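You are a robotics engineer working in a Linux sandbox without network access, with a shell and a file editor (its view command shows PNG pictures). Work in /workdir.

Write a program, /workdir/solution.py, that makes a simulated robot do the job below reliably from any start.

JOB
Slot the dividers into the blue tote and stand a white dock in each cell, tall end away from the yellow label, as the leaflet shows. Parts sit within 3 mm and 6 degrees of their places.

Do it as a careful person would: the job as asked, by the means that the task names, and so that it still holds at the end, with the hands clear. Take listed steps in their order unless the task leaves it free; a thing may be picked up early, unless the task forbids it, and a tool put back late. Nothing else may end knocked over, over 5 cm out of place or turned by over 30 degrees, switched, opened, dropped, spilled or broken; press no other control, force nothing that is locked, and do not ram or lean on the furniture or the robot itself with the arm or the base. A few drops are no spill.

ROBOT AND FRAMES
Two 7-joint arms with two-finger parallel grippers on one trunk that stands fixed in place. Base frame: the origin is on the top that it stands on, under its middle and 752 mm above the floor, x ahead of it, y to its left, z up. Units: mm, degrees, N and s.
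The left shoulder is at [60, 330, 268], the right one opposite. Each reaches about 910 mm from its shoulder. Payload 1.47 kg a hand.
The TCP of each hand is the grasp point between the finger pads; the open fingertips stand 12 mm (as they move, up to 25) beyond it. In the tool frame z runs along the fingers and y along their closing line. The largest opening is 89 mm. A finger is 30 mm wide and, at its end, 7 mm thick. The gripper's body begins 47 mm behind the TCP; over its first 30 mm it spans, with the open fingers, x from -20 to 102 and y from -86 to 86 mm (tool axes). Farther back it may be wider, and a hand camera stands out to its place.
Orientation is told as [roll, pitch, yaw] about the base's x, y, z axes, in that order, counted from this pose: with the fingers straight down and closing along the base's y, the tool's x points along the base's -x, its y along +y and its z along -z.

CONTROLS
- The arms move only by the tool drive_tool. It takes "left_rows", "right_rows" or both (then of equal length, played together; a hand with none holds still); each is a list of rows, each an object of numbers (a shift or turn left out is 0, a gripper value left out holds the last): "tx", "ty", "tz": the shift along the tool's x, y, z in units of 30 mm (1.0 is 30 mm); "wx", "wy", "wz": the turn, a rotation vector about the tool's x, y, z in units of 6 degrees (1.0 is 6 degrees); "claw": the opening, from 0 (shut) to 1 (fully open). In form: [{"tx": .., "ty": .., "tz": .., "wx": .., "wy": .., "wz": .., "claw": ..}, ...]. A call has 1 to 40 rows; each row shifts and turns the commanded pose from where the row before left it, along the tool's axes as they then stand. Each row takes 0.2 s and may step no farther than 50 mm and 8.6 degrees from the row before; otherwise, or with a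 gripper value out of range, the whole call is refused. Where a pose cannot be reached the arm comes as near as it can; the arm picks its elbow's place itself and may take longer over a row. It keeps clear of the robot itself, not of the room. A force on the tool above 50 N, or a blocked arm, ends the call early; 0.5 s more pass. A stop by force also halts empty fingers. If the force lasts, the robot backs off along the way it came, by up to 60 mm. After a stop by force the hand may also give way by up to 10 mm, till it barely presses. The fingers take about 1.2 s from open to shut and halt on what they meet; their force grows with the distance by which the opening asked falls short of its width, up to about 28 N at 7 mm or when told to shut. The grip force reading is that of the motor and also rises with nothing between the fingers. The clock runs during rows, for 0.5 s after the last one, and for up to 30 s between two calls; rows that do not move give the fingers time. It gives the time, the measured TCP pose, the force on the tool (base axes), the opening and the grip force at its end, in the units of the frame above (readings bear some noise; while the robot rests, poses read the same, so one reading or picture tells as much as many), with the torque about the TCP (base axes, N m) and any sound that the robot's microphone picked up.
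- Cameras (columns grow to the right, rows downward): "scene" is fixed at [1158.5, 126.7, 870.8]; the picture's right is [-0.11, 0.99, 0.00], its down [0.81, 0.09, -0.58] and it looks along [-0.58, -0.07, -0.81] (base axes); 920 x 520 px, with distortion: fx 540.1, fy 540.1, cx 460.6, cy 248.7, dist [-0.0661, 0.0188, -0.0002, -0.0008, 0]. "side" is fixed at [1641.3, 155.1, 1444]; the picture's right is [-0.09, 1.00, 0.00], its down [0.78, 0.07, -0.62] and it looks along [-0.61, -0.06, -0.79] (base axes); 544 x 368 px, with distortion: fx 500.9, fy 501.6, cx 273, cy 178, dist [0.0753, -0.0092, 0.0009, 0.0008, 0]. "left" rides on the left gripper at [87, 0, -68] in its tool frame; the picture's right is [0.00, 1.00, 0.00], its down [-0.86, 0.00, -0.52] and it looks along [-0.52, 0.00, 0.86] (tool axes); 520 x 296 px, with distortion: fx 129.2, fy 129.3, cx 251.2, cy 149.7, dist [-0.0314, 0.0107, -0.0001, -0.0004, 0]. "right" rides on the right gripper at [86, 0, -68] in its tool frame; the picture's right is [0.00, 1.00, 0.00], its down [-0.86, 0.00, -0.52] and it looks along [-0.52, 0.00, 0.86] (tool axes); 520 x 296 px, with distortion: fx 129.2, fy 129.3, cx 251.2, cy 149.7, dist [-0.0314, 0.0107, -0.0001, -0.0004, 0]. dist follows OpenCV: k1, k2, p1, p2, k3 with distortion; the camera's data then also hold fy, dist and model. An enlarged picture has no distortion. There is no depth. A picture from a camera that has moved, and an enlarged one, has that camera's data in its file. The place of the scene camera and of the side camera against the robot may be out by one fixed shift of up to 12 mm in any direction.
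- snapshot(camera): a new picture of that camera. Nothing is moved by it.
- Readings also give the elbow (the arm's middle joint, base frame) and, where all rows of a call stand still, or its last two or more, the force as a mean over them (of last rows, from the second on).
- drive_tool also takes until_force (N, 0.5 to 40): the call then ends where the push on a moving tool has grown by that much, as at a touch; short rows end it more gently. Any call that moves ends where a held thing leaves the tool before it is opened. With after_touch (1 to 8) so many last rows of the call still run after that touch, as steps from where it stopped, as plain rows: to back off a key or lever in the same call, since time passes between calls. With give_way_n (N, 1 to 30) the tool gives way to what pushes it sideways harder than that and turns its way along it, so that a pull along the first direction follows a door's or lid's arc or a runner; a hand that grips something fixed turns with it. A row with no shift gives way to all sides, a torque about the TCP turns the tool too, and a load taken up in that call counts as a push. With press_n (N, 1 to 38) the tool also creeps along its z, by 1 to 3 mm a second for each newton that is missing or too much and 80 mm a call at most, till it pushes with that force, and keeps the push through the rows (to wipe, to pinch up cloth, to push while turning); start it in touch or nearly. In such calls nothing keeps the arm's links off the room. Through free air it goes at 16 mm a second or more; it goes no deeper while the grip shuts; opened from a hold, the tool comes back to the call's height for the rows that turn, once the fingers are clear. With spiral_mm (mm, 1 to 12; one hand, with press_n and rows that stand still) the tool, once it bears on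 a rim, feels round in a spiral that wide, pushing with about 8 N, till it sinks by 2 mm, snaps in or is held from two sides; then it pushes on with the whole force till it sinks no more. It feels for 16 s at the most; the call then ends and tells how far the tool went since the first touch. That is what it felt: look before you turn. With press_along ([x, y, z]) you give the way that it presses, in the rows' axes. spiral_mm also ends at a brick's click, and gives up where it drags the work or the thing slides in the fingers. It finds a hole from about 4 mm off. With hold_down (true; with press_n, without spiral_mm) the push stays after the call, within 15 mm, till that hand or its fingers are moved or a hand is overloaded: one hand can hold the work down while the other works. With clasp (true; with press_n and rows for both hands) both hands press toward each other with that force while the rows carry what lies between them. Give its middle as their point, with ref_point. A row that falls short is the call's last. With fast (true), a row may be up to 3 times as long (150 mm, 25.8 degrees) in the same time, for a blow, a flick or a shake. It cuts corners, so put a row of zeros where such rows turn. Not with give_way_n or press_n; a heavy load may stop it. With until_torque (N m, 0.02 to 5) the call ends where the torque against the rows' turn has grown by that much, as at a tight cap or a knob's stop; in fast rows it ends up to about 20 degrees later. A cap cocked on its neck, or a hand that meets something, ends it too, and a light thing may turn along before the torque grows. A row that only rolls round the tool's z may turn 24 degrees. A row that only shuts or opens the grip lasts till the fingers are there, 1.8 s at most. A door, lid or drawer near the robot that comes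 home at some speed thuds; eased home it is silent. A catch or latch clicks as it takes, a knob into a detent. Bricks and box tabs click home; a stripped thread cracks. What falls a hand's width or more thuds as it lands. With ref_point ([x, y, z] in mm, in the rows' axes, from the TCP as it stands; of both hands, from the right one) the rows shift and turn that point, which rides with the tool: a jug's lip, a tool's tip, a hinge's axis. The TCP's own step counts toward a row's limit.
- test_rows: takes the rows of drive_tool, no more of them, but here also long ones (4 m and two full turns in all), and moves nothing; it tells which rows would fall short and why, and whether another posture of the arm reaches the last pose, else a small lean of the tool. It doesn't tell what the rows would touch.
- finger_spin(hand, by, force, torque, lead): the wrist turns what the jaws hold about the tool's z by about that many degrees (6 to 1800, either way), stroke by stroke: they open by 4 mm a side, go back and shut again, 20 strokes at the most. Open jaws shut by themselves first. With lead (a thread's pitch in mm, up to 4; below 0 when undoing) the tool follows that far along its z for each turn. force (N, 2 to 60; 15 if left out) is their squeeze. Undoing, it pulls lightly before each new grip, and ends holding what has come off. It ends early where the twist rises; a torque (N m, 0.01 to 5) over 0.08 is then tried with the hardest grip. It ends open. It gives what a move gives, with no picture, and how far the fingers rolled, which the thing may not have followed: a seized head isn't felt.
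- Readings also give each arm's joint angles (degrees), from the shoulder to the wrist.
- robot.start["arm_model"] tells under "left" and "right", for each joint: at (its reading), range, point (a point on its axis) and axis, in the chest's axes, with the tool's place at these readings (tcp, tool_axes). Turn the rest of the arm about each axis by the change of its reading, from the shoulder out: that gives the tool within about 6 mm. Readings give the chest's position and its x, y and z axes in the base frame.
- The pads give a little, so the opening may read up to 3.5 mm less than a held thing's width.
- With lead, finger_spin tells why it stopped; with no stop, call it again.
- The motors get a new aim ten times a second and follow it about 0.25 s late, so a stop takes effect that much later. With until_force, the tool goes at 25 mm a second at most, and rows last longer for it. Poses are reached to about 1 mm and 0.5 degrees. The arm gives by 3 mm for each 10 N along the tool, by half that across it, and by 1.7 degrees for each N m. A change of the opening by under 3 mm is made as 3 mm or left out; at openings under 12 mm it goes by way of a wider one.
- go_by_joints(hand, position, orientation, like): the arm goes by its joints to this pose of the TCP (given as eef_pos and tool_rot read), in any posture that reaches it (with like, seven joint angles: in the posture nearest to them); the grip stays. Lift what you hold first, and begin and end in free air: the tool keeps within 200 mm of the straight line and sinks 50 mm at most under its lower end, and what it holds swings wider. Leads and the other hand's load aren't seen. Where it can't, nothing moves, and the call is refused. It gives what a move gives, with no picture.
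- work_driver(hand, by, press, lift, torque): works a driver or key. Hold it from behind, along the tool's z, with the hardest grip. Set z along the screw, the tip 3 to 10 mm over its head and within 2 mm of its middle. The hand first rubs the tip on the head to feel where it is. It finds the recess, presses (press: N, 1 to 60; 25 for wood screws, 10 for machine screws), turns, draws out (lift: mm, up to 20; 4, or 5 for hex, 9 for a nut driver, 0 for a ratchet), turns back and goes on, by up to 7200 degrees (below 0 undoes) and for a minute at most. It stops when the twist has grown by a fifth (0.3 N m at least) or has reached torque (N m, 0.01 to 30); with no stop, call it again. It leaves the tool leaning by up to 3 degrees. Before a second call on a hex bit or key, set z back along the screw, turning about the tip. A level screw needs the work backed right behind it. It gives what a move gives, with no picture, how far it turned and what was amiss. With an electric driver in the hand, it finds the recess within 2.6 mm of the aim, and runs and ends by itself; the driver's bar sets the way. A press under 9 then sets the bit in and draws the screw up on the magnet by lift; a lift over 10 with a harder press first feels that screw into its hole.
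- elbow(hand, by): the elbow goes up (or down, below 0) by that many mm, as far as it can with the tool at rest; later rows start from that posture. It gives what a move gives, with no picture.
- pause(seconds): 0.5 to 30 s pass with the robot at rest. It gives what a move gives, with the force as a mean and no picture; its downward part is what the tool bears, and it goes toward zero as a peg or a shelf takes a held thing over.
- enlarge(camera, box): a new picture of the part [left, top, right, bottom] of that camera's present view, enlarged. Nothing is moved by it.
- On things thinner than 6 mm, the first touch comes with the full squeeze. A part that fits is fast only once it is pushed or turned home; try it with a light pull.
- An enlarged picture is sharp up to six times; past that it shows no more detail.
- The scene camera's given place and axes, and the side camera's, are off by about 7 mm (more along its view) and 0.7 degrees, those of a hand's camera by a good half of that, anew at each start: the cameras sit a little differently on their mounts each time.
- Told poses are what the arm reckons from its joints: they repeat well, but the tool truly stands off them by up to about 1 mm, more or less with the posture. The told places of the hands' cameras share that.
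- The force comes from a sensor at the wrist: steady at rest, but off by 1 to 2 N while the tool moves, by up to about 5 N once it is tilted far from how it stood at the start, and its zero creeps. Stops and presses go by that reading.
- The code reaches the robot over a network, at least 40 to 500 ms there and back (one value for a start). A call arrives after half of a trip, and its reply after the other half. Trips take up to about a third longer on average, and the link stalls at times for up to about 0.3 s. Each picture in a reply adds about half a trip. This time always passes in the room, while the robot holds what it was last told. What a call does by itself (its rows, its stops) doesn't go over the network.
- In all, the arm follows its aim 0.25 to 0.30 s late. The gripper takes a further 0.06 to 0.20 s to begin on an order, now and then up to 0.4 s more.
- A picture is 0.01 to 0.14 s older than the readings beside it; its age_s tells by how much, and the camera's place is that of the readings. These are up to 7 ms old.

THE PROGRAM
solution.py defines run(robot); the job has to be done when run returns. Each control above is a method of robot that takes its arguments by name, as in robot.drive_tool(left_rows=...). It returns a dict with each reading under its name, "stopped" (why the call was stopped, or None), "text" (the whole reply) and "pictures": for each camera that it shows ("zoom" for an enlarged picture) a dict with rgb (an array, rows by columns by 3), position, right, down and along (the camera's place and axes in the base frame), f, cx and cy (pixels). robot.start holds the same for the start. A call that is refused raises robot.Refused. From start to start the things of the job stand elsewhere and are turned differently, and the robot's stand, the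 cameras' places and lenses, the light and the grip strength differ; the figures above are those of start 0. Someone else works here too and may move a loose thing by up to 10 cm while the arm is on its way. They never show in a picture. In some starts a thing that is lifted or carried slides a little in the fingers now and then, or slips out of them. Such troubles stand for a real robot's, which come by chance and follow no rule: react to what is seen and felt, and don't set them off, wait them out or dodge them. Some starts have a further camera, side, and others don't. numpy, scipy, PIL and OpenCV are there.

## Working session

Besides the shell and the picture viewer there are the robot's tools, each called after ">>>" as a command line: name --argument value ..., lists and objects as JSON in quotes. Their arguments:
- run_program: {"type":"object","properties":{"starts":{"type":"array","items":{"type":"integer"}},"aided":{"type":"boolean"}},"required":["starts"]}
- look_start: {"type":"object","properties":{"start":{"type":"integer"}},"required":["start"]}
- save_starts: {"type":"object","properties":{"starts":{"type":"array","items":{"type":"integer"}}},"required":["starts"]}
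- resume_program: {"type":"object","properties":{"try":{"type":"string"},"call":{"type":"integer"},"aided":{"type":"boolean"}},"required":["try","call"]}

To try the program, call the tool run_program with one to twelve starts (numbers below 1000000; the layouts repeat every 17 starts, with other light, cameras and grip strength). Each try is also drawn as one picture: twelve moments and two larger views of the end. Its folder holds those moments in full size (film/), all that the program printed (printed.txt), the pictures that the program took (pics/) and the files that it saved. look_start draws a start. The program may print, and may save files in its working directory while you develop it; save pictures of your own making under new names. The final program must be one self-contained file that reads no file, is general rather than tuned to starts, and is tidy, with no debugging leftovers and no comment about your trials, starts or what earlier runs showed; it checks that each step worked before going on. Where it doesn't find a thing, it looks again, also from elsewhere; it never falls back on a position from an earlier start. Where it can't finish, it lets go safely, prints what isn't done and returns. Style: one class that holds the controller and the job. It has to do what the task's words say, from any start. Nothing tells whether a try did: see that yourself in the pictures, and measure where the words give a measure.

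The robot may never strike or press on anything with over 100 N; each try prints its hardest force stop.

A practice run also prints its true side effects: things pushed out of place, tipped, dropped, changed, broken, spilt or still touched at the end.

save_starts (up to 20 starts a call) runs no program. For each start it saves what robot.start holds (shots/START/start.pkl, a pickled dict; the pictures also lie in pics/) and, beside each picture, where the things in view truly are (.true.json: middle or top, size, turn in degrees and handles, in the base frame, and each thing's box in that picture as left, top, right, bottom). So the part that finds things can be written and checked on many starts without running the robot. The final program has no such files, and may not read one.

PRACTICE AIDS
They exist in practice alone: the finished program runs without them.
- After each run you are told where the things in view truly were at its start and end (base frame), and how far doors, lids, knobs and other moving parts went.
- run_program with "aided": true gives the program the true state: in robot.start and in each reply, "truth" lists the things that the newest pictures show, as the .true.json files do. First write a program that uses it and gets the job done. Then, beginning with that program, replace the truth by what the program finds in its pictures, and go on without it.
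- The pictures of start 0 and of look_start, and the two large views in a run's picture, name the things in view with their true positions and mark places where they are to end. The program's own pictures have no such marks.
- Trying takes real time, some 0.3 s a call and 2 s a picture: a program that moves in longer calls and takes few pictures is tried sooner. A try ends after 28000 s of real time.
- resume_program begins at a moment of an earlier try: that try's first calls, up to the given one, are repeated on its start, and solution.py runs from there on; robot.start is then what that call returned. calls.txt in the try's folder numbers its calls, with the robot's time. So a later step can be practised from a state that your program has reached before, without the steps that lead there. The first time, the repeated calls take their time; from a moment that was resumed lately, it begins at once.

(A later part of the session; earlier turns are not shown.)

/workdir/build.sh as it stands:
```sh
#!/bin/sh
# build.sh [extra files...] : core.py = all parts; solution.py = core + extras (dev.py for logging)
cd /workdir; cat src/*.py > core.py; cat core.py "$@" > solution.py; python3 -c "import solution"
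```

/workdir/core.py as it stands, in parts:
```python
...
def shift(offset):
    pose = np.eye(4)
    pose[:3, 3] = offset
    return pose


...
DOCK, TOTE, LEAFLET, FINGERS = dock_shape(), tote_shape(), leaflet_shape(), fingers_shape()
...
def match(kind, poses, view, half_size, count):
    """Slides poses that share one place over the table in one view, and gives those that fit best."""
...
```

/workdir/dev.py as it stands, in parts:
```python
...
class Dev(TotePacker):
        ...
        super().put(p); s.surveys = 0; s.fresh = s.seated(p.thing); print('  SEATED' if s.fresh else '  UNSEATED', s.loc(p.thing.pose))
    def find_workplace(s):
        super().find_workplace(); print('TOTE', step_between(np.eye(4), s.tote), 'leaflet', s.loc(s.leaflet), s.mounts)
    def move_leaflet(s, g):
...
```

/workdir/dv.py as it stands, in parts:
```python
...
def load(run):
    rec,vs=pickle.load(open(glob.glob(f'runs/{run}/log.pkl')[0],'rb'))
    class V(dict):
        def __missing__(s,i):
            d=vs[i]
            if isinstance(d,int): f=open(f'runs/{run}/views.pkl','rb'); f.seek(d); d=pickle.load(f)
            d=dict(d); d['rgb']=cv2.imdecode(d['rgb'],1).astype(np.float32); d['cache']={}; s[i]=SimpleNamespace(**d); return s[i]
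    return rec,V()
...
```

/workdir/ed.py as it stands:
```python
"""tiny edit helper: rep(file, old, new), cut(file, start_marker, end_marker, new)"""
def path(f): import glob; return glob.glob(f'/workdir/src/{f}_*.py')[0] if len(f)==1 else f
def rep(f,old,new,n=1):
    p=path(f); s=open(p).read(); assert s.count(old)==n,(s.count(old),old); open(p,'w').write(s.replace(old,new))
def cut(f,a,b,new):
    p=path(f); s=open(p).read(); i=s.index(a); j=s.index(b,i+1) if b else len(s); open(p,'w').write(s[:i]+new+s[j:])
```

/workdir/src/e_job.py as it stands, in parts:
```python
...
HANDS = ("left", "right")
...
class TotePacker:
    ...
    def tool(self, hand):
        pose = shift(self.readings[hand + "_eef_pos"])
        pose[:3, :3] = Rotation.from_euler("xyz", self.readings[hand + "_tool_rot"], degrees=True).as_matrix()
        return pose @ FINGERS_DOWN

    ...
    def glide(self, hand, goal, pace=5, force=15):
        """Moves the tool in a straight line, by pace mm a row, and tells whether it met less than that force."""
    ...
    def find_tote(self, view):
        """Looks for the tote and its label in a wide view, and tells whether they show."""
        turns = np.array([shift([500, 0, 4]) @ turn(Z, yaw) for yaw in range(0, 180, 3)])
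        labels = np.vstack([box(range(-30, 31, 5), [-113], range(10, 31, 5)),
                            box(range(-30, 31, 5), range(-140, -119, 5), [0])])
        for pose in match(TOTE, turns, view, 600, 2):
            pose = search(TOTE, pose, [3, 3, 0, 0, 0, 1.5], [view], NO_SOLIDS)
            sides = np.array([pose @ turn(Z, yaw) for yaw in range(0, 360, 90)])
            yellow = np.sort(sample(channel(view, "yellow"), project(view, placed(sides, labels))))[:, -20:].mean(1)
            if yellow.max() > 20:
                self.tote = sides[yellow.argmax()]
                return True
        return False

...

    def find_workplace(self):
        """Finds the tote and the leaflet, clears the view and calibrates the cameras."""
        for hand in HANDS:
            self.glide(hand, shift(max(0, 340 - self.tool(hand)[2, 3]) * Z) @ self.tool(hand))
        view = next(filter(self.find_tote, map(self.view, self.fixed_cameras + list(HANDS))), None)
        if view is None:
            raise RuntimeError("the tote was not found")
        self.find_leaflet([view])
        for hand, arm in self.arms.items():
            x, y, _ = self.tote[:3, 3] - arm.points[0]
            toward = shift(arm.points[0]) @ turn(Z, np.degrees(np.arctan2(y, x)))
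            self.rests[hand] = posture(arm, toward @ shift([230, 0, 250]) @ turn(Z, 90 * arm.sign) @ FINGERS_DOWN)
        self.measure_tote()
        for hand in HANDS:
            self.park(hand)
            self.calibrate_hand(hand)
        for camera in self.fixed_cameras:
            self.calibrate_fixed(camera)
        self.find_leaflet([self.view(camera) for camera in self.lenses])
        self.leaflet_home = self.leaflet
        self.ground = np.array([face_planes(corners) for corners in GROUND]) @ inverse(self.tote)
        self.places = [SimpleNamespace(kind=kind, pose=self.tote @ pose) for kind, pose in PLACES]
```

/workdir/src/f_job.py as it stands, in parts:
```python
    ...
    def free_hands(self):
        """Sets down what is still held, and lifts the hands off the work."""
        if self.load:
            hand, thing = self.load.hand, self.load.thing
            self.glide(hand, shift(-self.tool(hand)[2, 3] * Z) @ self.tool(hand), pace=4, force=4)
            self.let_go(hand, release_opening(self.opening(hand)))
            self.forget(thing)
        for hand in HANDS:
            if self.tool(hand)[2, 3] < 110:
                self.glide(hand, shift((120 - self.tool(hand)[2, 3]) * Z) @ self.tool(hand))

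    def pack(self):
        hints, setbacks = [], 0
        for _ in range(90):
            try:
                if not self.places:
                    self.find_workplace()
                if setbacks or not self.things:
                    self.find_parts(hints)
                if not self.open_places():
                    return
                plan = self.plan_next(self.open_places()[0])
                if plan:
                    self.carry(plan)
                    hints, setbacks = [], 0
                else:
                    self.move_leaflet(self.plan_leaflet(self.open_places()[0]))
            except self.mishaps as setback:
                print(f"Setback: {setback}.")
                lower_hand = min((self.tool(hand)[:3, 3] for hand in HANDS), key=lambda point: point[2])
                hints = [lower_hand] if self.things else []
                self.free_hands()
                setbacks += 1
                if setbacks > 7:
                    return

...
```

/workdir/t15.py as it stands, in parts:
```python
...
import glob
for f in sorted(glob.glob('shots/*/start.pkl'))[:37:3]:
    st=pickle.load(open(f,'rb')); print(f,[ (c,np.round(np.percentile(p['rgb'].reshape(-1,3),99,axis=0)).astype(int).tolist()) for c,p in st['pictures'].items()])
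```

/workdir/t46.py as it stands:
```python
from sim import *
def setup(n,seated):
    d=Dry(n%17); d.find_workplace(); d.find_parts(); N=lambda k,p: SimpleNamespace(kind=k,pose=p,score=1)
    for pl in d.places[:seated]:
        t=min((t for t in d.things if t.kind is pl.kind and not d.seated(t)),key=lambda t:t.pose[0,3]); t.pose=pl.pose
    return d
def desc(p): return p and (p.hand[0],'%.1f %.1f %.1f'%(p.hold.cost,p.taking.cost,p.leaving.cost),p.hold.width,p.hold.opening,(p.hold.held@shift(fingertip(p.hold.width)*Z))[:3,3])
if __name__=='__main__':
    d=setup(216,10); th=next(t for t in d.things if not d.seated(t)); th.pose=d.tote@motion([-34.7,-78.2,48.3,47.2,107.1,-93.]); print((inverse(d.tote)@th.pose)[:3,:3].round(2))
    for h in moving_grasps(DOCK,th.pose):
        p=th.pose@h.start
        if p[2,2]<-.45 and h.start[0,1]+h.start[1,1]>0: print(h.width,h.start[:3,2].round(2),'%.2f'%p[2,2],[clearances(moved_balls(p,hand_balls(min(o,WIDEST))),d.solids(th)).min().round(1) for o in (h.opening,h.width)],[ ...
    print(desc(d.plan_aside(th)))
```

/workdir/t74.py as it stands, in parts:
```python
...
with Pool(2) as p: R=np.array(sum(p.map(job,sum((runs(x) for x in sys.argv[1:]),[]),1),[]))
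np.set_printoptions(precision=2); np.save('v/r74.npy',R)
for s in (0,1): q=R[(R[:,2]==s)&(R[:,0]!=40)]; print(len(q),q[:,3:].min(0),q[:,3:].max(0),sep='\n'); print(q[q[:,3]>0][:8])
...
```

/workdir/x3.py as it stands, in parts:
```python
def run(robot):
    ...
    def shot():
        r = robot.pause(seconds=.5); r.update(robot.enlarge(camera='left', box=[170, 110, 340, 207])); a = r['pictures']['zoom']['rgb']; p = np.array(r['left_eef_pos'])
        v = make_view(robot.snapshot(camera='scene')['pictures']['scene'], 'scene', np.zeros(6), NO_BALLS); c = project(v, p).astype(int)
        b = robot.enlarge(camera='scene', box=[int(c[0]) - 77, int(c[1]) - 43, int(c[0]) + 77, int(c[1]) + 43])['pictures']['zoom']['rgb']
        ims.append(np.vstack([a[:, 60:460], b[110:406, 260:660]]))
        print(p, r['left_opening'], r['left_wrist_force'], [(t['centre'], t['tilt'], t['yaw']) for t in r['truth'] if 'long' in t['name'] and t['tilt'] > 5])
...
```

```bash
cd /workdir; python3 - <<'E'
import numpy as np
np.set_printoptions(precision=2,suppress=True,linewidth=200)
R=np.load('v/r74.npy'); R=R[R[:,3]<99]; m=R[:,6]-R[:,10]; print(R[np.argsort(m)[:5]])
from ed import *
f='src/e_job.py'
rep(f,'match(TOTE, turns, view, 600, 2)','match(TOTE, turns, view, 600, 6)')
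rep(f,'''            self.glide(hand, shift(max(0, 340 - self.tool(hand)[2, 3]) * Z) @ self.tool(hand))''','''            self.glide(hand, shift(np.clip(450 - self.tool(hand)[2, 3], 0, 75) * Z) @ self.tool(hand))''')
rep(f,'"""Finds the tote and the leaflet, clears the view and calibrates the cameras."""','"""Finds the tote and the leaflet, with the hands higher at each try, and calibrates the cameras."""')
rep('src/f_job.py','''        for hand in HANDS:
            with suppress''','''        for hand in self.rests:
            with suppress''')
import pickle,glob
print(sorted({(round(s['left_eef_pos'][2]),round(s['right_eef_pos'][2])) for s in (pickle.load(open(p,'rb')) for p in glob.glob('shots/*/start.pkl'))}))
E
./build.sh dev.py
```

```text
[[ 23.   215.     0.     0.    53.46   0.58   0.5    1.    43.17   0.35   0.5 ]
 [ 23.   215.     1.     0.    38.58   0.57   0.55   1.    21.61   0.36   0.53]
 [ 22.   200.     1.     0.    47.02   0.48   0.46   2.    45.47   0.43   0.43]
 [ 23.   210.     0.     0.    64.63   0.53   0.57   1.    33.13   0.57   0.5 ]
 [ 18.    16.     0.     0.    57.42   0.56   0.53   5.    23.97   0.28   0.41]]
[(248, 328), (252, 253), (255, 325), (256, 254), (260, 316), (265, 265), (268, 325), (272, 272), (272, 273), (273, 272), (273, 304), (274, 336), (280, 299), (281, 292), (282, 320), (284, 284), (285, 302), (286, 257), (298, 319), (302, 265), (305, 282), (318, 296), (322, 350), (326, 216), (329, 216), (335, 216), (336, 252), (338, 276), (340, 216), (341, 216), (341, 326), (342, 338), (345, 248), (351, 268), (351, 297), (352, 253), (356, 340)]
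```

```bash
cd /workdir; python3 - <<'E'
from ed import *
f='src/e_job.py'
rep(f,'np.clip(450 - self.tool(hand)[2, 3], 0, 75)','max(0, 340 + 15 * attempt - self.tool(hand)[2, 3])')
rep(f,'''    def find_workplace(self):
        """Finds the tote and the leaflet, with the hands higher at each try, and calibrates the cameras."""''','''    def find_workplace(self, attempt):
        """Finds the tote and the leaflet, at each attempt from elsewhere, and calibrates the cameras."""''')
rep(f,'''        view = next(filter(self.find_tote, map(self.view, self.fixed_cameras + list(HANDS))), None)''','''        cameras = np.roll(self.fixed_cameras + list(HANDS), -attempt).tolist()
        view = next(filter(self.find_tote, map(self.view, cameras)), None)''')
rep('src/f_job.py','self.find_workplace()','self.find_workplace(setbacks)')
E
sed -i 's/find_workplace()/find_workplace(0)/' t46.py t51.py; sed -i 's/def find_workplace(s):/def find_workplace(s, k):/; s/super().find_workplace();/super().find_workplace(k);/' dev.py; ./build.sh dev.py; awk 'length>120' src/*.py
```

```text
(no output)
```

>>> resume_program --try "035_start257" --call 529 --aided true

```text
start 257: the program ran to its end; ended at 1617 s after 384 calls; force stops 0; side effects: none; picture: runs/041_start257/film.png
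truly, at the start (base frame, mm): long divider middle [363.0, 131.0, 25.0], turned 47.0 degrees; long divider middle [335.0, 157.0, 25.0], turned 47.0 degrees; long divider middle [307.0, 184.0, 25.0], turned 47.0 degrees; cross divider middle [692.0, 481.0, 25.0], turned 47.0 degrees; cross divider middle [664.0, 507.0, 25.0], turned 47.0 degrees; white charging dock middle [549.0, 50.0, 31.0], turned 40.0 degrees; white charging dock middle [472.0, 20.0, 32.0], turned 46.0 degrees; white charging dock middle [422.0, -33.0, 32.0], turned 50.0 degrees; white charging dock middle [462.0, 138.0, 32.0], turned 50.0 degrees; white charging dock middle [401.0, 88.0, 32.0], turned -170.0 degrees; white charging dock middle [357.0, 27.0, 32.0], turned 44.0 degrees; white charging dock middle [755.0, 321.0, 32.0], turned 48.0 degrees; white charging dock middle [808.0, 376.0, 32.0], turned 50.0 degrees; white charging dock middle [861.0, 433.0, 32.0], turned 51.0 degrees; white charging dock middle [692.0, 382.0, 32.0], turned 50.0 degrees; white charging dock middle [743.0, 436.0, 32.0], turned 45.0 degrees
truly, at the end (base frame, mm): long divider middle [539.0, 225.0, 29.0], turned 137.0 degrees; long divider middle [574.0, 263.0, 29.0], turned 137.0 degrees; long divider middle [609.0, 301.0, 29.0], turned 137.0 degrees; cross divider middle [601.0, 237.0, 29.0], turned 47.0 degrees; cross divider middle [547.0, 288.0, 29.0], turned 47.0 degrees; white charging dock middle [520.0, 207.0, 36.0], turned 47.0 degrees; white charging dock middle [574.0, 368.0, 36.0], turned 47.0 degrees; white charging dock middle [627.0, 319.0, 36.0], turned 47.0 degrees; white charging dock middle [538.0, 332.0, 36.0], turned 48.0 degrees; white charging dock middle [502.0, 295.0, 36.0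], turned 46.0 degrees; white charging dock middle [468.0, 256.0, 36.0], turned 47.0 degrees; white charging dock middle [591.0, 280.0, 36.0], turned 46.0 degrees; white charging dock middle [610.0, 194.0, 36.0], turned 47.0 degrees; white charging dock middle [680.0, 269.0, 36.0], turned 48.0 degrees; white charging dock middle [556.0, 243.0, 36.0], turned 47.0 degrees; white charging dock middle [574.0, 156.0, 36.0], turned 47.0 degrees
```

```bash
cd /workdir && ./build.sh && wc -l solution.py && cat m.py
```

```text
1425 solution.py
"""measure pasted end states: each line 'start: x y yaw; ...' (5 dividers first, then docks)"""
import sys, numpy as np
from itertools import product
for line in sys.stdin:
    if ':' not in line: continue
    n,r=line.split(':'); A=np.array([[float(x) for x in p.split()] for p in r.split(';')]); P=A[:,0]+1j*A[:,1]; c=P[:5].mean(); a=np.radians(A[3,2])
    cells=np.array([x*51.4+1j*y*73.4 for x,y in product((-1.5,-.5,.5,1.5),(-1,0,1))]); slots=np.array([-51.4,0,51.4,36.7j,-36.7j])
    for _ in range(2):
        Q=(P-c)*np.exp(-1j*a); T=np.r_[slots[np.abs(Q[:5,None]-slots).argmin(1)],cells[np.abs(Q[5:,None]-cells).argmin(1)]]; E=np.abs(Q-T); a+=np.angle((Q*T.conj()).sum())
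    print(n,'places',len(set(T)),'div %.1f'%E[:5].max(),'docks',np.sort(E[5:])[-3:].round(1),'yaw %.1f'%np.abs((A[5:,2]-np.degrees(a)+180)%360-180).max(),'mean',np.round((Q-T)[5:].mean(),1))
```

```bash
cd /workdir && sed -n 1,520p solution.py
```

```text
"""Fills the blue tote with its dividers and docks, in the order of the leaflet.

Lengths are in mm and angles in degrees; a pose is a 4 x 4 matrix. The tote's frame has its origin on the
mat under the tote's middle, y pointing away from the yellow label and z up.
"""
from contextlib import suppress
from itertools import chain, combinations, groupby, product
from types import SimpleNamespace

import cv2
import numpy as np
from scipy.ndimage import gaussian_filter1d, map_coordinates
from scipy.spatial.distance import cdist
from scipy.spatial.transform import Rotation

X, Y, Z = np.eye(3)


# ---------------------------------------------------------------- poses

def unit(vectors):
    return vectors / (np.linalg.norm(vectors, axis=-1, keepdims=True) + 1e-12)


def shift(offset):
    pose = np.eye(4)
    pose[:3, 3] = offset
    return pose


def turn(axis, degrees):
    pose = np.eye(4)
    pose[:3, :3] = cv2.Rodrigues(axis * np.radians(degrees))[0]
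    return pose


def motion(steps):
    """The pose, or poses, for steps of [x, y, z, rotation vector]."""
    steps = np.asarray(steps, float)
    poses = np.tile(np.eye(4), steps.shape[:-1] + (1, 1))
    poses[..., :3, :3] = Rotation.from_rotvec(steps[..., 3:], degrees=True).as_matrix()
    poses[..., :3, 3] = steps[..., :3]
    return poses


def inverse(pose):
    return np.linalg.inv(pose)


def step_between(pose, other):
    """The step, in the axes of pose, that leads to other."""
    relative = inverse(pose) @ other
    return np.r_[relative[:3, 3], Rotation.from_matrix(relative[:3, :3]).as_rotvec(degrees=True)]


def apart(pose, other):
    """The distance and the angle between two poses."""
    step = step_between(pose, other)
    return np.linalg.norm(step[:3]), np.linalg.norm(step[3:])


def placed(poses, points):
    return points @ np.swapaxes(poses[..., :3, :3], -1, -2) + poses[..., None, :3, 3]


def upward(direction):
    """The least turn that makes a direction point up."""
    axis = np.cross(direction, Z)
    return turn(unit(axis) if axis.any() else X, np.degrees(np.arccos(np.clip(direction[2], -1, 1))))


# ---------------------------------------------------------------- shapes

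def box(x, y, z):
    return np.array(list(product(x, y, z)), float)


def face_planes(corners):
    """The planes [normal, offset] of a solid whose eight corners are ordered as box orders them."""
    planes = []
    for axis, side in product(range(3), range(2)):
        face = corners.reshape(2, 2, 2, 3).take(side, axis).reshape(4, 3)
        normal = unit(np.cross(face[3] - face[0], face[2] - face[1]))
        normal *= np.sign(normal @ (face.mean(0) - corners.mean(0)))
        planes.append(np.r_[normal, -normal @ face.mean(0)])
    return np.array(planes)


def edge(start, end, spacing, normal, outward, other_normal=0 * Z, other_outward=0 * Z):
    """Samples of an edge: point, direction and, for both its faces, the normal and the way off that face."""
    start, end = np.array(start, float), np.array(end, float)
    points = np.linspace(start, end, max(2, round(np.linalg.norm(end - start) / spacing) + 1))
    return [[point, unit(end - start), normal, outward, other_normal, other_outward] for point in points]


def solid_edges(corners, spacing, trim):
    """Samples of the twelve edges of a solid, kept trim away from its rounded corners."""
    normals, samples = face_planes(corners)[:, :3], []
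    for (first, second), i, j in product(combinations(range(3), 2), range(2), range(2)):
        start, end = corners.reshape(2, 2, 2, 3).take(j, second).take(i, first)
        inset = unit(end - start) * min(trim, 0.4 * np.linalg.norm(end - start))
        a, b = normals[2 * first + i], normals[2 * second + j]
        samples += edge(start + inset, end - inset, spacing, a, unit(b - a * (a @ b)), b, unit(a - b * (a @ b)))
    return samples


def shape(name, colour, corners, edges):
    return SimpleNamespace(name=name, colour=colour, corners=corners, planes=face_planes(corners),
                           edges=np.array(edges))


def dock_shape():
    """A tapered block about its middle, tall at +y, with a pocket on top and two black feet and a screw below."""
    corners = np.array([[side * x, y, z] for side in (-1, 1) for x, y, z in
                        ((22, -33, -23.5), (15.7, -29.8, 13.3), (22, 33, -23.5), (15.7, 29.7, 23))])
    rounded = np.clip(corners, (-21.8, -32.4, -22.5), (21.8, 32.4, 23))
    edges = [sample for sample in solid_edges(rounded, 4, 5) if abs(sample[1][2]) < 0.5]
    for x, y, z in corners[1::2]:
        side, end = np.sign(x) * X, np.sign(y) * Y
        edges += edge(20.3 * side + 31.5 * end - 18 * Z, [x, y, z - 3] - side - end, 8,
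                      side + 0.15 * Z, end, end + 0.1 * Z, side)
    edges += edge((-5.9, 5.5, 18.3), (-5.9, 20, 21), 1.3, Z, X) + edge((10, 5.5, 18.3), (10, 20, 21), 1.3, Z, -X)
    edges += edge((-3.5, 2.5, 17.8), (7.5, 2.5, 17.8), 1.3, Z, Y) + edge((-3.5, 23, 21.6), (7.5, 23, 21.6), 1.3, Z, -Y)
    for y, side in product((-25.5, 25.5), (-1, 1)):
        edges += edge((-13, y + 3.5 * side, -23.3), (13, y + 3.5 * side, -23.3), 4, -Z, -side * Y)
    for angle in range(0, 360, 60):
        out, along, _ = turn(Z, angle)[:3, :3].T
        edges += edge(11 * Y - 23 * Z + 2 * out - 0.4 * along, 11 * Y - 23 * Z + 2 * out + 0.4 * along, 1, -Z, -out)
    return shape("dock", "white", corners, edges)


def divider_shape(name, length, notches, notch_side):
    """A strip about its middle, x along it and z toward the edge that ends on top."""
    corners = box((-length / 2, length / 2), (-1.2, 1.2), (-17, 17))
    edges = solid_edges(corners, 5, 3)
    for x, side, face in product(notches, (-1, 1), (-1, 1)):
        foot = (x + 1.8 * side) * X + 1.2 * face * Y
        edges += edge(foot + 2 * notch_side * Z, foot + 14 * notch_side * Z, 3, face * Y, -side * X)
    return shape(name, "tan", corners, edges)


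def tote_shape():
    """The tote, known by its rim and its foot."""
    edges = []
    for out, along, half in ((X, Y, 105.1), (-X, Y, 105.1), (Y, X, 112.3), (-Y, X, 112.3)):
        edges += edge(half * out + RIM * Z - 94 * along, half * out + RIM * Z + 94 * along, 6, Z, out)
        edges += edge(half * out - 80 * along, half * out + 80 * along, 6, out - 0.15 * Z, out - Z)
    return shape("tote", "blue", box((-105.1, 105.1), (-112.3, 112.3), (0, RIM)), edges)


def station_shape():
    """The tote together with the outline of its mat, which is less blue than the table."""
    edges = np.array([sample for sample in solid_edges(MAT, 8, 10) if abs(sample[1][2]) < 0.5])
    edges[:, [3, 5]] *= -1
    return shape("station", "blue", MAT, np.vstack([TOTE.edges, edges]))


def leaflet_shape():
    """The leaning board about the middle of its foot."""
    corners = placed(LEAFLET_LEAN, box((-209, 209), (0, 3), (3.5, 306.5)))
    return shape("leaflet", "white", corners, solid_edges(corners, 12, 5))


def fingers_shape():
    """The wide open fingers in the tool's frame, by the edges that the hand's camera sees."""
    edges = []
    for side in (-1, 1):
        edges += edge((-10, 44.45 * side, 11), (10, 44.45 * side, 11), 2, -side * Y, Z)
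        edges += edge((-14.4, 44.45 * side, 5), (-14.4, 44.45 * side, -24), 2, -side * Y, -X)
        edges += edge((14, 47.5 * side, 12.1), (14, 50 * side, 12.1), 0.5, X, Z)
        edges += edge((15, 52.2 * side, 7), (15, 52.2 * side, -1), 1, X, side * Y)
    return shape("fingers", "black", box((-15, 15), (-52, 52), (-30, 12)), edges)


NO_SOLIDS, NO_BALLS = np.zeros((0, 6, 4)), np.zeros((0, 4))
RIM, FLOOR, TABLE = 39.4, 4.0, -9.0
COLUMN, ROW = 51.4, 73.4
MAT = box((-359, 359), (-141.5, 157.2), (TABLE, 0))
LEAFLET_LEAN = turn(X, -29.7)
DOCK, TOTE, LEAFLET, FINGERS = dock_shape(), tote_shape(), leaflet_shape(), fingers_shape()
STATION = station_shape()
LONG = divider_shape("long divider", 216.6, (-ROW / 2, ROW / 2), 1)
CROSS = divider_shape("cross divider", 202.0, (-COLUMN, 0, COLUMN), -1)
KINDS = (LONG, CROSS, DOCK)
FLIPS = [turn(Y, roll) @ turn(Z, yaw) for roll, yaw in product(range(0, 360, 90), (0, 180))]
LEAFLET_STAND = box((-150, 150), (90, 200), (0, 150))
SHELF = box((-2000, -585), (-2000, -285), (-800, 2000))
RACKS = ((-240, 64), (-240, 102), (-240, 140), (240, 64), (240, 102))
LEVELS = [box((-2000, 2000), (-2000, 2000), (-60, TABLE)), MAT, box((-105, 105), (-112, 112), (TABLE, FLOOR))]
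GROUND = LEVELS + [box((x + end - 7.5, x + end + 7.5), (y - 6.5, y + 6.5), (0, 11))
                   for x, y in RACKS for end in (-75, 75)]
GROUND += [box((101.6 * side, 105.1 * side), (-112.3, 112.3), (0, RIM)) for side in (-1, 1)]
GROUND += [box((-105.1, 105.1), (108.9 * side, 112.3 * side), (0, RIM)) for side in (-1, 1)]
PLACES = [(LONG, shift([column * COLUMN, 0, FLOOR + 17]) @ turn(Z, 90)) for column in (1, 0, -1)]
PLACES += [(CROSS, shift([0, row * ROW, FLOOR + 17])) for row in (0.5, -0.5)]
PLACES += [(DOCK, shift([column * COLUMN, row * ROW, FLOOR + 23.5]))
           for row, column in product((1, 0, -1), (-1.5, -0.5, 0.5, 1.5))]
# Where a part is put to be taken anew. A flat cross divider would tip if its notches lay over the long ones.
SPOTS = {kind.name: np.array([shift([x, y, RIM + 1.2]) @ turn(Z, yaw) @ turn(X, roll)
                              for x, y, yaw, roll in product(xs, (-60, 0), (0, 180), (90, -90))])
         for kind, xs in ((LONG, [0]), (CROSS, [-8, 8]))}
SPOTS[DOCK.name] = np.array([shift([x, y, 23.5]) @ turn(Z, yaw) for x, y, yaw in
                             product((-320, -245, -170, 170, 245, 320), (-95, -50, -5, 90), range(0, 360, 90))])


def clearances(balls, solids):
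    """The gap between each ball [x, y, z, radius] and each solid, given by its six planes."""
    heights = np.einsum("bi,spi->bsp", balls[:, :3], solids[..., :3]) + solids[..., 3]
    return np.linalg.norm(np.maximum(heights, 0), axis=2) + np.minimum(heights.max(2), 0) - balls[:, 3:]


def balls_at(points, radius):
    return np.c_[points, np.full(len(points), radius)]


def has_room(dock_pose, solids):
    """Whether a dock could be there, give or take a few mm."""
    return clearances(balls_at(placed(dock_pose, 0.8 * DOCK.edges[:, 0]), 0), solids).min() > 0


# ---------------------------------------------------------------- pictures

def make_view(picture, camera, mount, balls):
    """A picture with its lens, its told and its corrected pose, and the robot's balls at that moment."""
    told = shift(picture["position"])
    told[:3, :3] = Rotation.from_matrix(np.c_[picture["right"], picture["down"], picture["along"]]).as_matrix()
    return SimpleNamespace(
        camera=camera, rgb=np.asarray(picture["rgb"], np.float32), told=told, pose=told @ motion(mount),
        focal=np.array([picture["f"], picture.get("fy", picture["f"])]), dist=picture.get("dist"),
        centre=np.array([picture["cx"], picture["cy"]]) - 0.5, balls=balls, cache={})


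def project(view, points):
    local = (points - view.pose[:3, 3]) @ view.pose[:3, :3]
    flat = np.clip(local[..., :2] / np.maximum(local[..., 2:], 1e-3), -5, 5)
    if view.dist is not None:
        k1, k2, p1, p2, k3 = view.dist
        square = (flat ** 2).sum(-1, keepdims=True)
        gain = 1 + square * (k1 + square * (k2 + square * k3)) + 2 * (flat @ [p2, p1])[..., None]
        flat = flat * gain + square * [p2, p1]
    return flat * view.focal + view.centre


def sample(image, pixels):
    """The image's values at an array of pixels with two leading axes; zero outside it."""
    return cv2.remap(image, pixels.astype(np.float32), None, cv2.INTER_LINEAR)


def channel(view, colour):
    """An image in which things of that colour are bright."""
    if colour not in view.cache:
        red, green, blue = np.moveaxis(view.rgb, 2, 0)
        view.cache[colour] = {
            "white": lambda: view.rgb.mean(2) - 0.6 * np.abs(cv2.GaussianBlur(red - blue, (0, 0), 0.7)),
            "blue": lambda: 0.5 * (blue - red),
            "tan": lambda: 1.5 * np.maximum(red - blue, -10),
            "yellow": lambda: 200 * (green - blue - 2 * np.abs(red - green)) / (green + blue + 20),
            "black": lambda: -blue}[colour]()
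    return view.cache[colour]


def redness(colours):
    return (colours[..., 0] - colours[..., 1]) / (colours.sum(-1) + 20)


def falls(image, blur):
    """For each pixel the way in which the image falls; its length nears 1 on a clear edge."""
    smooth = cv2.GaussianBlur(image, (0, 0), blur)
    slope = -np.dstack(np.gradient(smooth)[::-1]) * np.hypot(blur, 1)
    return slope / (np.linalg.norm(slope, axis=2, keepdims=True) + 4)


def in_sight(view, points, solids, behind=-4):
    """Which points lie in the picture, with neither the robot nor a solid in front of them or that far behind."""
    eye, pixels = view.pose[:3, 3], project(view, points)
    seen = ((pixels > 3) & (pixels < np.array(view.rgb.shape[1::-1]) - 4)).all(1)
    depths, rays = np.linalg.norm(points - eye, axis=1), unit(points - eye)
    balls = view.balls[np.linalg.norm(view.balls[:, :3] - eye, axis=1) > view.balls[:, 3] + 12]
    along = rays @ (balls[:, :3] - eye).T
    across = ((balls[:, :3] - eye) ** 2).sum(1) - along ** 2
    seen &= ~((across < balls[:, 3] ** 2) & (along > 0) & (along < depths[:, None])).any(1)
    if len(solids):
        rates = np.einsum("ri,spi->rsp", rays, solids[..., :3]) + 1e-9
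        crossings = -(solids[..., :3] @ eye + solids[..., 3]) / rates
        enter, leave = np.where(rates < 0, crossings, 0).max(2), np.where(rates > 0, crossings, 1e9).min(2)
        seen &= ~((enter < leave) & (enter < depths[:, None] + behind)).any(1)
    return seen


def facing(kind, pose, eye):
    """The edge samples that show from the eye: points, directions and the ways toward their darker side."""
    points, tangents, normal, outward, other_normal, other_outward = np.moveaxis(kind.edges, 1, 0)
    to_eye = (eye - pose[:3, 3]) @ pose[:3, :3] - points
    first, second = (normal * to_eye).sum(1) > 0, (other_normal * to_eye).sum(1) > 0
    if kind is DOCK and pose[2, 2] > -0.4:
        second &= other_normal[:, 2] > 0  # The underside is as dark as the mat unless it faces the light.
    lighter = (normal - other_normal) @ pose[2, :3]
    outward = np.where((first & (~second | (lighter > 0)))[:, None], outward, other_outward)
    shown = (first ^ second) | (first & second & (np.abs(lighter) > 0.5) & (kind.colour == "white"))
    return np.array([points, points + tangents, points + outward])[:, shown]


def crossing(pixels, ahead, beyond):
    """Unit steps across the edges that run from pixels to ahead, toward beyond."""
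    across = unit(ahead - pixels) @ [[0, 1], [-1, 0]]
    return across * np.sign(((beyond - pixels) * across).sum(1))[:, None]


def outline(kind, pose, view, solids):
    """The shape's edge samples that are in sight, with the ways in which the picture falls across them."""
    samples = facing(kind, pose, view.pose[:3, 3])
    samples = samples[:, in_sight(view, placed(pose, samples[0]), solids)]
    pixels = project(view, placed(pose, samples))
    scale = view.focal[0] / np.linalg.norm(pose[:3, 3] - view.pose[:3, 3])
    return SimpleNamespace(view=view, points=samples[0], pixels=pixels[0], across=crossing(*pixels), scale=scale)


def outlines(kind, pose, views, solids):
    return [line for line in (outline(kind, pose, view, solids) for view in views) if len(line.points) > 3]


def agreement(kind, poses, lines, blur):
    """How well the outlines lie on edges of the pictures (up to 1) for each pose, at a blur in mm."""
    total, count = np.zeros(len(poses)), 10
    for line in lines:
        key = kind.colour, 2 ** int(np.clip(np.round(np.log2(blur * line.scale)), 0, 3))
        if key not in line.view.cache:
            line.view.cache[key] = falls(channel(line.view, kind.colour), key[1]).astype(np.float32)
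        found = sample(line.view.cache[key], project(line.view, placed(poses, line.points)))
        total += np.einsum("pei,ei->p", found, line.across)
        count += len(line.points)
    return total / count


def score(kind, pose, views, solids):
    return agreement(kind, pose[None], outlines(kind, pose, views, solids), 0.7)[0]


def search(kind, pose, spread, views, solids, rounds=7, count=250):
    """Narrows a cloud of poses, spread so widely in the shape's own axes, down on the pictures' edges."""
    random = np.random.default_rng(0)
    mean, scatter = np.zeros(6), np.diag(np.square(spread) + 1e-6)
    for index in range(rounds):
        if index % 2 == 0:
            lines = outlines(kind, pose @ motion(mean), views, solids)
        steps = np.vstack([mean, random.multivariate_normal(mean, scatter, count)])
        blur = max(0.7, 0.5 * np.median(spread[:3]) * 0.65 ** index)
        best = steps[np.argsort(-agreement(kind, pose @ motion(steps), lines, blur))[:count // 16]]
        mean, scatter = best[:count // 40].mean(0), 0.8 * np.cov(best.T) + 0.15 * scatter
    return pose @ motion(mean)


def locate(kind, pose, spread, views, solids):
    """Like search, for a spread so wide that the edges half fit in several places."""
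    poses = pose @ motion(np.random.default_rng(0).uniform(-2.5, 2.5, (12000, 6)) * spread)
    lines = outlines(kind, pose, views, solids)
    fits = np.hstack([agreement(kind, batch, lines, spread[0] / 5) for batch in np.split(poses, 24)])
    poses = [search(kind, guess, np.divide(spread, [4, 4, 2, 1, 1, 1]), views, solids, 9)
             for guess in poses[np.argsort(-fits)[:12]]]
    return max(poses, key=lambda pose: score(kind, pose, views, solids))


def sound(kind, pose, eye, views, solids):
    """The best fit for a divider that shows at a pose from one eye, but may be higher or lower along its sight."""
    sight = eye - pose[:3, 3]
    poses = [search(kind, shift(sight * rise / sight[2]) @ pose, [10, 3, 3, 12, 3, 3], views, solids, 9)
             for rise in range(-20, 45, 8)]
    poses.append(locate(kind, pose, [10, 10, 10, 12, 5, 5], views, solids))
    return max(poses, key=lambda pose: score(kind, pose, views, solids))


def rummage(frame, views, solids):
    """Rough poses for a dock that may lie in any attitude on the solids round a frame."""
    random, ranked = np.random.default_rng(0), []
    for corner in box(range(-180, 180, 72), range(-180, 180, 72), (0,)):
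        middles = placed(frame, corner + random.uniform(0, (72, 72, 90), (700, 3)))
        middles = middles[np.abs(clearances(balls_at(middles, 26), solids).min(1)) < 12]
        for swing in Rotation.random(400 * (len(middles) > 0), random_state=random).as_rotvec(degrees=True):
            poses = motion(np.c_[middles, np.tile(swing, (len(middles), 1))])
            fits = agreement(DOCK, poses, outlines(DOCK, poses.mean(0), views, NO_SOLIDS), 3)
            ranked.append((fits.max(), poses[fits.argmax()].copy()))
    return [pose for _, pose in sorted(ranked, key=lambda entry: -entry[0])[:80]]


def sift(poses, views, solids):
    """Refines rough poses of a dock, tries the better ones every way up, and gives the best."""
    for flips, count in ((FLIPS[:1], 6), (FLIPS, 3), (FLIPS, 6)):
        poses = [search(DOCK, pose @ flip, [4, 4, 4, 8, 8, 8], views, solids, 8) for pose in poses for flip in flips]
        poses = sorted(poses, key=lambda pose: -score(DOCK, pose, views, solids) - 0.1 * has_room(pose, solids))[:count]
    return poses


def edge_pixels(kind, line, reach):
    """The outline's samples that have a clear edge within reach pixels, moved on to that edge."""
    offsets = np.arange(-reach - 2, reach + 2.1, 0.25)
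    sideways = np.arange(-2, 3)[:, None] * (line.across @ [[0, 1], [-1, 0]])[:, None, None]
    grid = line.pixels[:, None, None] + offsets[:, None, None] * line.across[:, None, None] + sideways
    profiles = map_coordinates(channel(line.view, kind.colour), [grid[..., 1], grid[..., 0]], order=1, mode="nearest")
    slopes = -4 * gaussian_filter1d(profiles.mean(2), 2.5, axis=1, order=1)
    peaks = slopes[:, 8:-8].argmax(1) + 8
    before, top, after = (slopes[np.arange(len(peaks)), peaks + k] for k in (-1, 0, 1))
    clear = (top > 2.5) & (top > before) & (top > after)
    moves = offsets[peaks] + 0.125 * (before - after) / np.minimum(before - 2 * top + after, -1e-9)
    return SimpleNamespace(view=line.view, points=line.points[clear], across=line.across[clear], scale=line.scale,
                           pixels=(line.pixels + moves[:, None] * line.across)[clear])


def misses(line, poses):
    """How far each sample is off its edge for each pose, in units of the edge's uncertainty."""
    gaps = project(line.view, placed(poses, line.points)) - line.pixels
    return (gaps * line.across).sum(-1) / max(1.0, 0.6 * line.scale)


def polish(kind, pose, spread, views, solids, prior=None):
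    """Fits a pose that is nearly right to the edges; it is held to prior within spread."""
    prior = pose if prior is None else prior
    step, stiffness = step_between(prior, pose), np.maximum(spread, 0.01) ** -2.0
    for reach in (2.0, 1.0):
        lines = [edge_pixels(kind, line, max(1.5, reach * line.scale))
                 for line in outlines(kind, prior @ motion(step), views, solids)]
        for _ in range(4 if lines else 0):
            poses = prior @ motion(step + 0.01 * np.eye(7, 6, -1))
            errors = np.hstack([misses(line, poses) for line in lines])
            rates = (errors[1:] - errors[0]) / 0.01
            weighted = 0.2 * rates / (1 + errors[0] ** 2)
            step -= np.linalg.solve(weighted @ rates.T + np.diag(stiffness), weighted @ errors[0] + stiffness * step)
    return prior @ motion(step)


def match(kind, poses, view, half_size, count):
    """Slides poses that share one place over the table in one view, and gives those that fit best."""
    pitch, eye, middle = 2.0, view.pose[:3, 3], poses[0][:2, 3]
    band = 8 * eye[2] / half_size
    heights = placed(poses, kind.corners)[..., 2]
    level = max(heights.max() - band / 2, heights.mean())
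    xs, ys = (np.arange(-half_size, half_size, pitch) + centre for centre in middle)
    grid = np.dstack([*np.meshgrid(xs, ys), np.full((len(ys), len(xs)), level)])
    blur = max(0.3, 0.7 * view.focal[0] / np.linalg.norm(poses[0][:3, 3] - eye))
    flat = sample(cv2.GaussianBlur(channel(view, kind.colour), (0, 0), blur), project(view, grid))
    slopes = cv2.split(falls(flat, 1.0).astype(np.float32))
    best, best_index = np.zeros(flat.shape, np.float32), np.zeros(flat.shape, int)
    for index, pose in enumerate(poses):
        samples = placed(pose, facing(kind, pose, eye))
        rays = samples[:, np.abs(samples[0, :, 2] - level) < band] - eye
        cells = (eye[:2] + rays[..., :2] * (level - eye[2]) / rays[..., 2:] - middle) / pitch
        radius = int(np.abs(cells).max(initial=0)) + 1
        kernel = np.zeros((2 * radius + 1, 2 * radius + 1, 2), np.float32)
        columns, rows = np.round(cells[0].T).astype(int) + radius
        np.add.at(kernel, (rows, columns), crossing(*cells) / (len(rows) + 10))
        fit = sum(cv2.filter2D(slope, -1, part) for slope, part in zip(slopes, cv2.split(kernel)))
        best_index[fit > best] = index
        best = np.maximum(best, fit)
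    peaks = np.argwhere((best == cv2.dilate(best, np.ones((11, 11)))) & (best > 0.2))
    peaks = sorted(map(tuple, peaks), key=lambda peak: -best[peak])[:count]
    return [shift([xs[j] - middle[0], ys[i] - middle[1], 0]) @ poses[best_index[i, j]] for i, j in peaks]


# ---------------------------------------------------------------- the arms

FINGERS_DOWN = np.diag([-1.0, 1.0, -1.0, 1.0])
WIDEST = 88.9
SHOULDER_HOUSING = np.vstack([box((-40, 40), (55, 100), (-20, 35)), box((-40, 40), (-25, 15, 55, 100), (80, 120))])


def arm_model(start, hand):
    model, chest = start["arm_model"][hand], np.array(start["chest position"])
    tool = shift(chest + model["tcp"])
    tool[:3, :3] = Rotation.from_matrix(np.transpose(model["tool_axes"])).as_matrix()
    return SimpleNamespace(at=np.array(model["at"]), limits=np.array(model["range"]), points=chest + model["point"],
                           axes=unit(np.array(model["axis"])), tool=tool, sign=1 if hand == "right" else -1)


def skeleton(arm, joints):
    """The tool's pose, and a point on each joint's axis with that axis."""
    moves = [np.eye(4)]
    for point, axis, angle in zip(arm.points, arm.axes, joints - arm.at):
        swing = turn(axis, angle)
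        swing[:3, 3] = point - swing[:3, :3] @ point
        moves.append(moves[-1] @ swing)
    moves = np.array(moves[1:])
    return (moves[-1] @ arm.tool, np.einsum("jab,jb->ja", moves[:, :3, :3], arm.points) + moves[:, :3, 3],
            np.einsum("jab,jb->ja", moves[:, :3, :3], arm.axes))


def solve(arm, pose, joints, free=np.ones(7)):
    """The joint angles that reach a pose with the least motion of the free joints, or None."""
    for _ in range(40):
        tool, points, axes = skeleton(arm, joints)
        error = np.r_[(pose[:3, 3] - tool[:3, 3]) / 300, cv2.Rodrigues(pose[:3, :3] @ tool[:3, :3].T)[0].ravel()]
        if error @ error < 1e-7:
            inside = (joints > arm.limits[:, 0] + 2) & (joints < arm.limits[:, 1] - 2)
            return joints if inside.all() else None
        rates = np.vstack([np.cross(axes, tool[:3, 3] - points).T / 300, axes.T]) * free
        change = rates.T @ np.linalg.solve(rates @ rates.T + 1e-4 * np.eye(6), error)
        joints = joints + np.degrees(change) * min(1, 0.3 / np.abs(change).max())
    return None


def posture(arm, pose, swivel=0):
    """Joint angles for a pose with the elbow up and the upper arm rolled by swivel, or None."""
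    reach = pose[:3, 3] - 247 * pose[:3, 2] - arm.points[0]
    bearing = np.degrees(np.arctan2(reach[1], reach[0]))
    roll = np.degrees(np.arctan2(reach @ pose[:3, 1], reach @ pose[:3, 0]))
    guess = np.array([arm.sign * (bearing - swivel / 2), 20, arm.sign * swivel, 100, 0, 60, -arm.sign * roll])
    return solve(arm, pose, guess, np.array([1, 1, 0, 1, 1, 1, 1]))


def near_singular(postures):
    """Whether the wrist is nearly straight in one of some neighbouring postures, or a joint swings far between them."""
    return np.abs(postures)[:, 5].min() < 10 or np.ptp(postures, axis=0).max() > 40


def fingertip(opening):
    """How far the fingertips stand beyond the TCP."""
    return np.sqrt(55 ** 2 - (opening / 2 - 9) ** 2) - 30


def beads(start, end, radius, count):
    return balls_at(np.linspace(start, end, count), radius)
```

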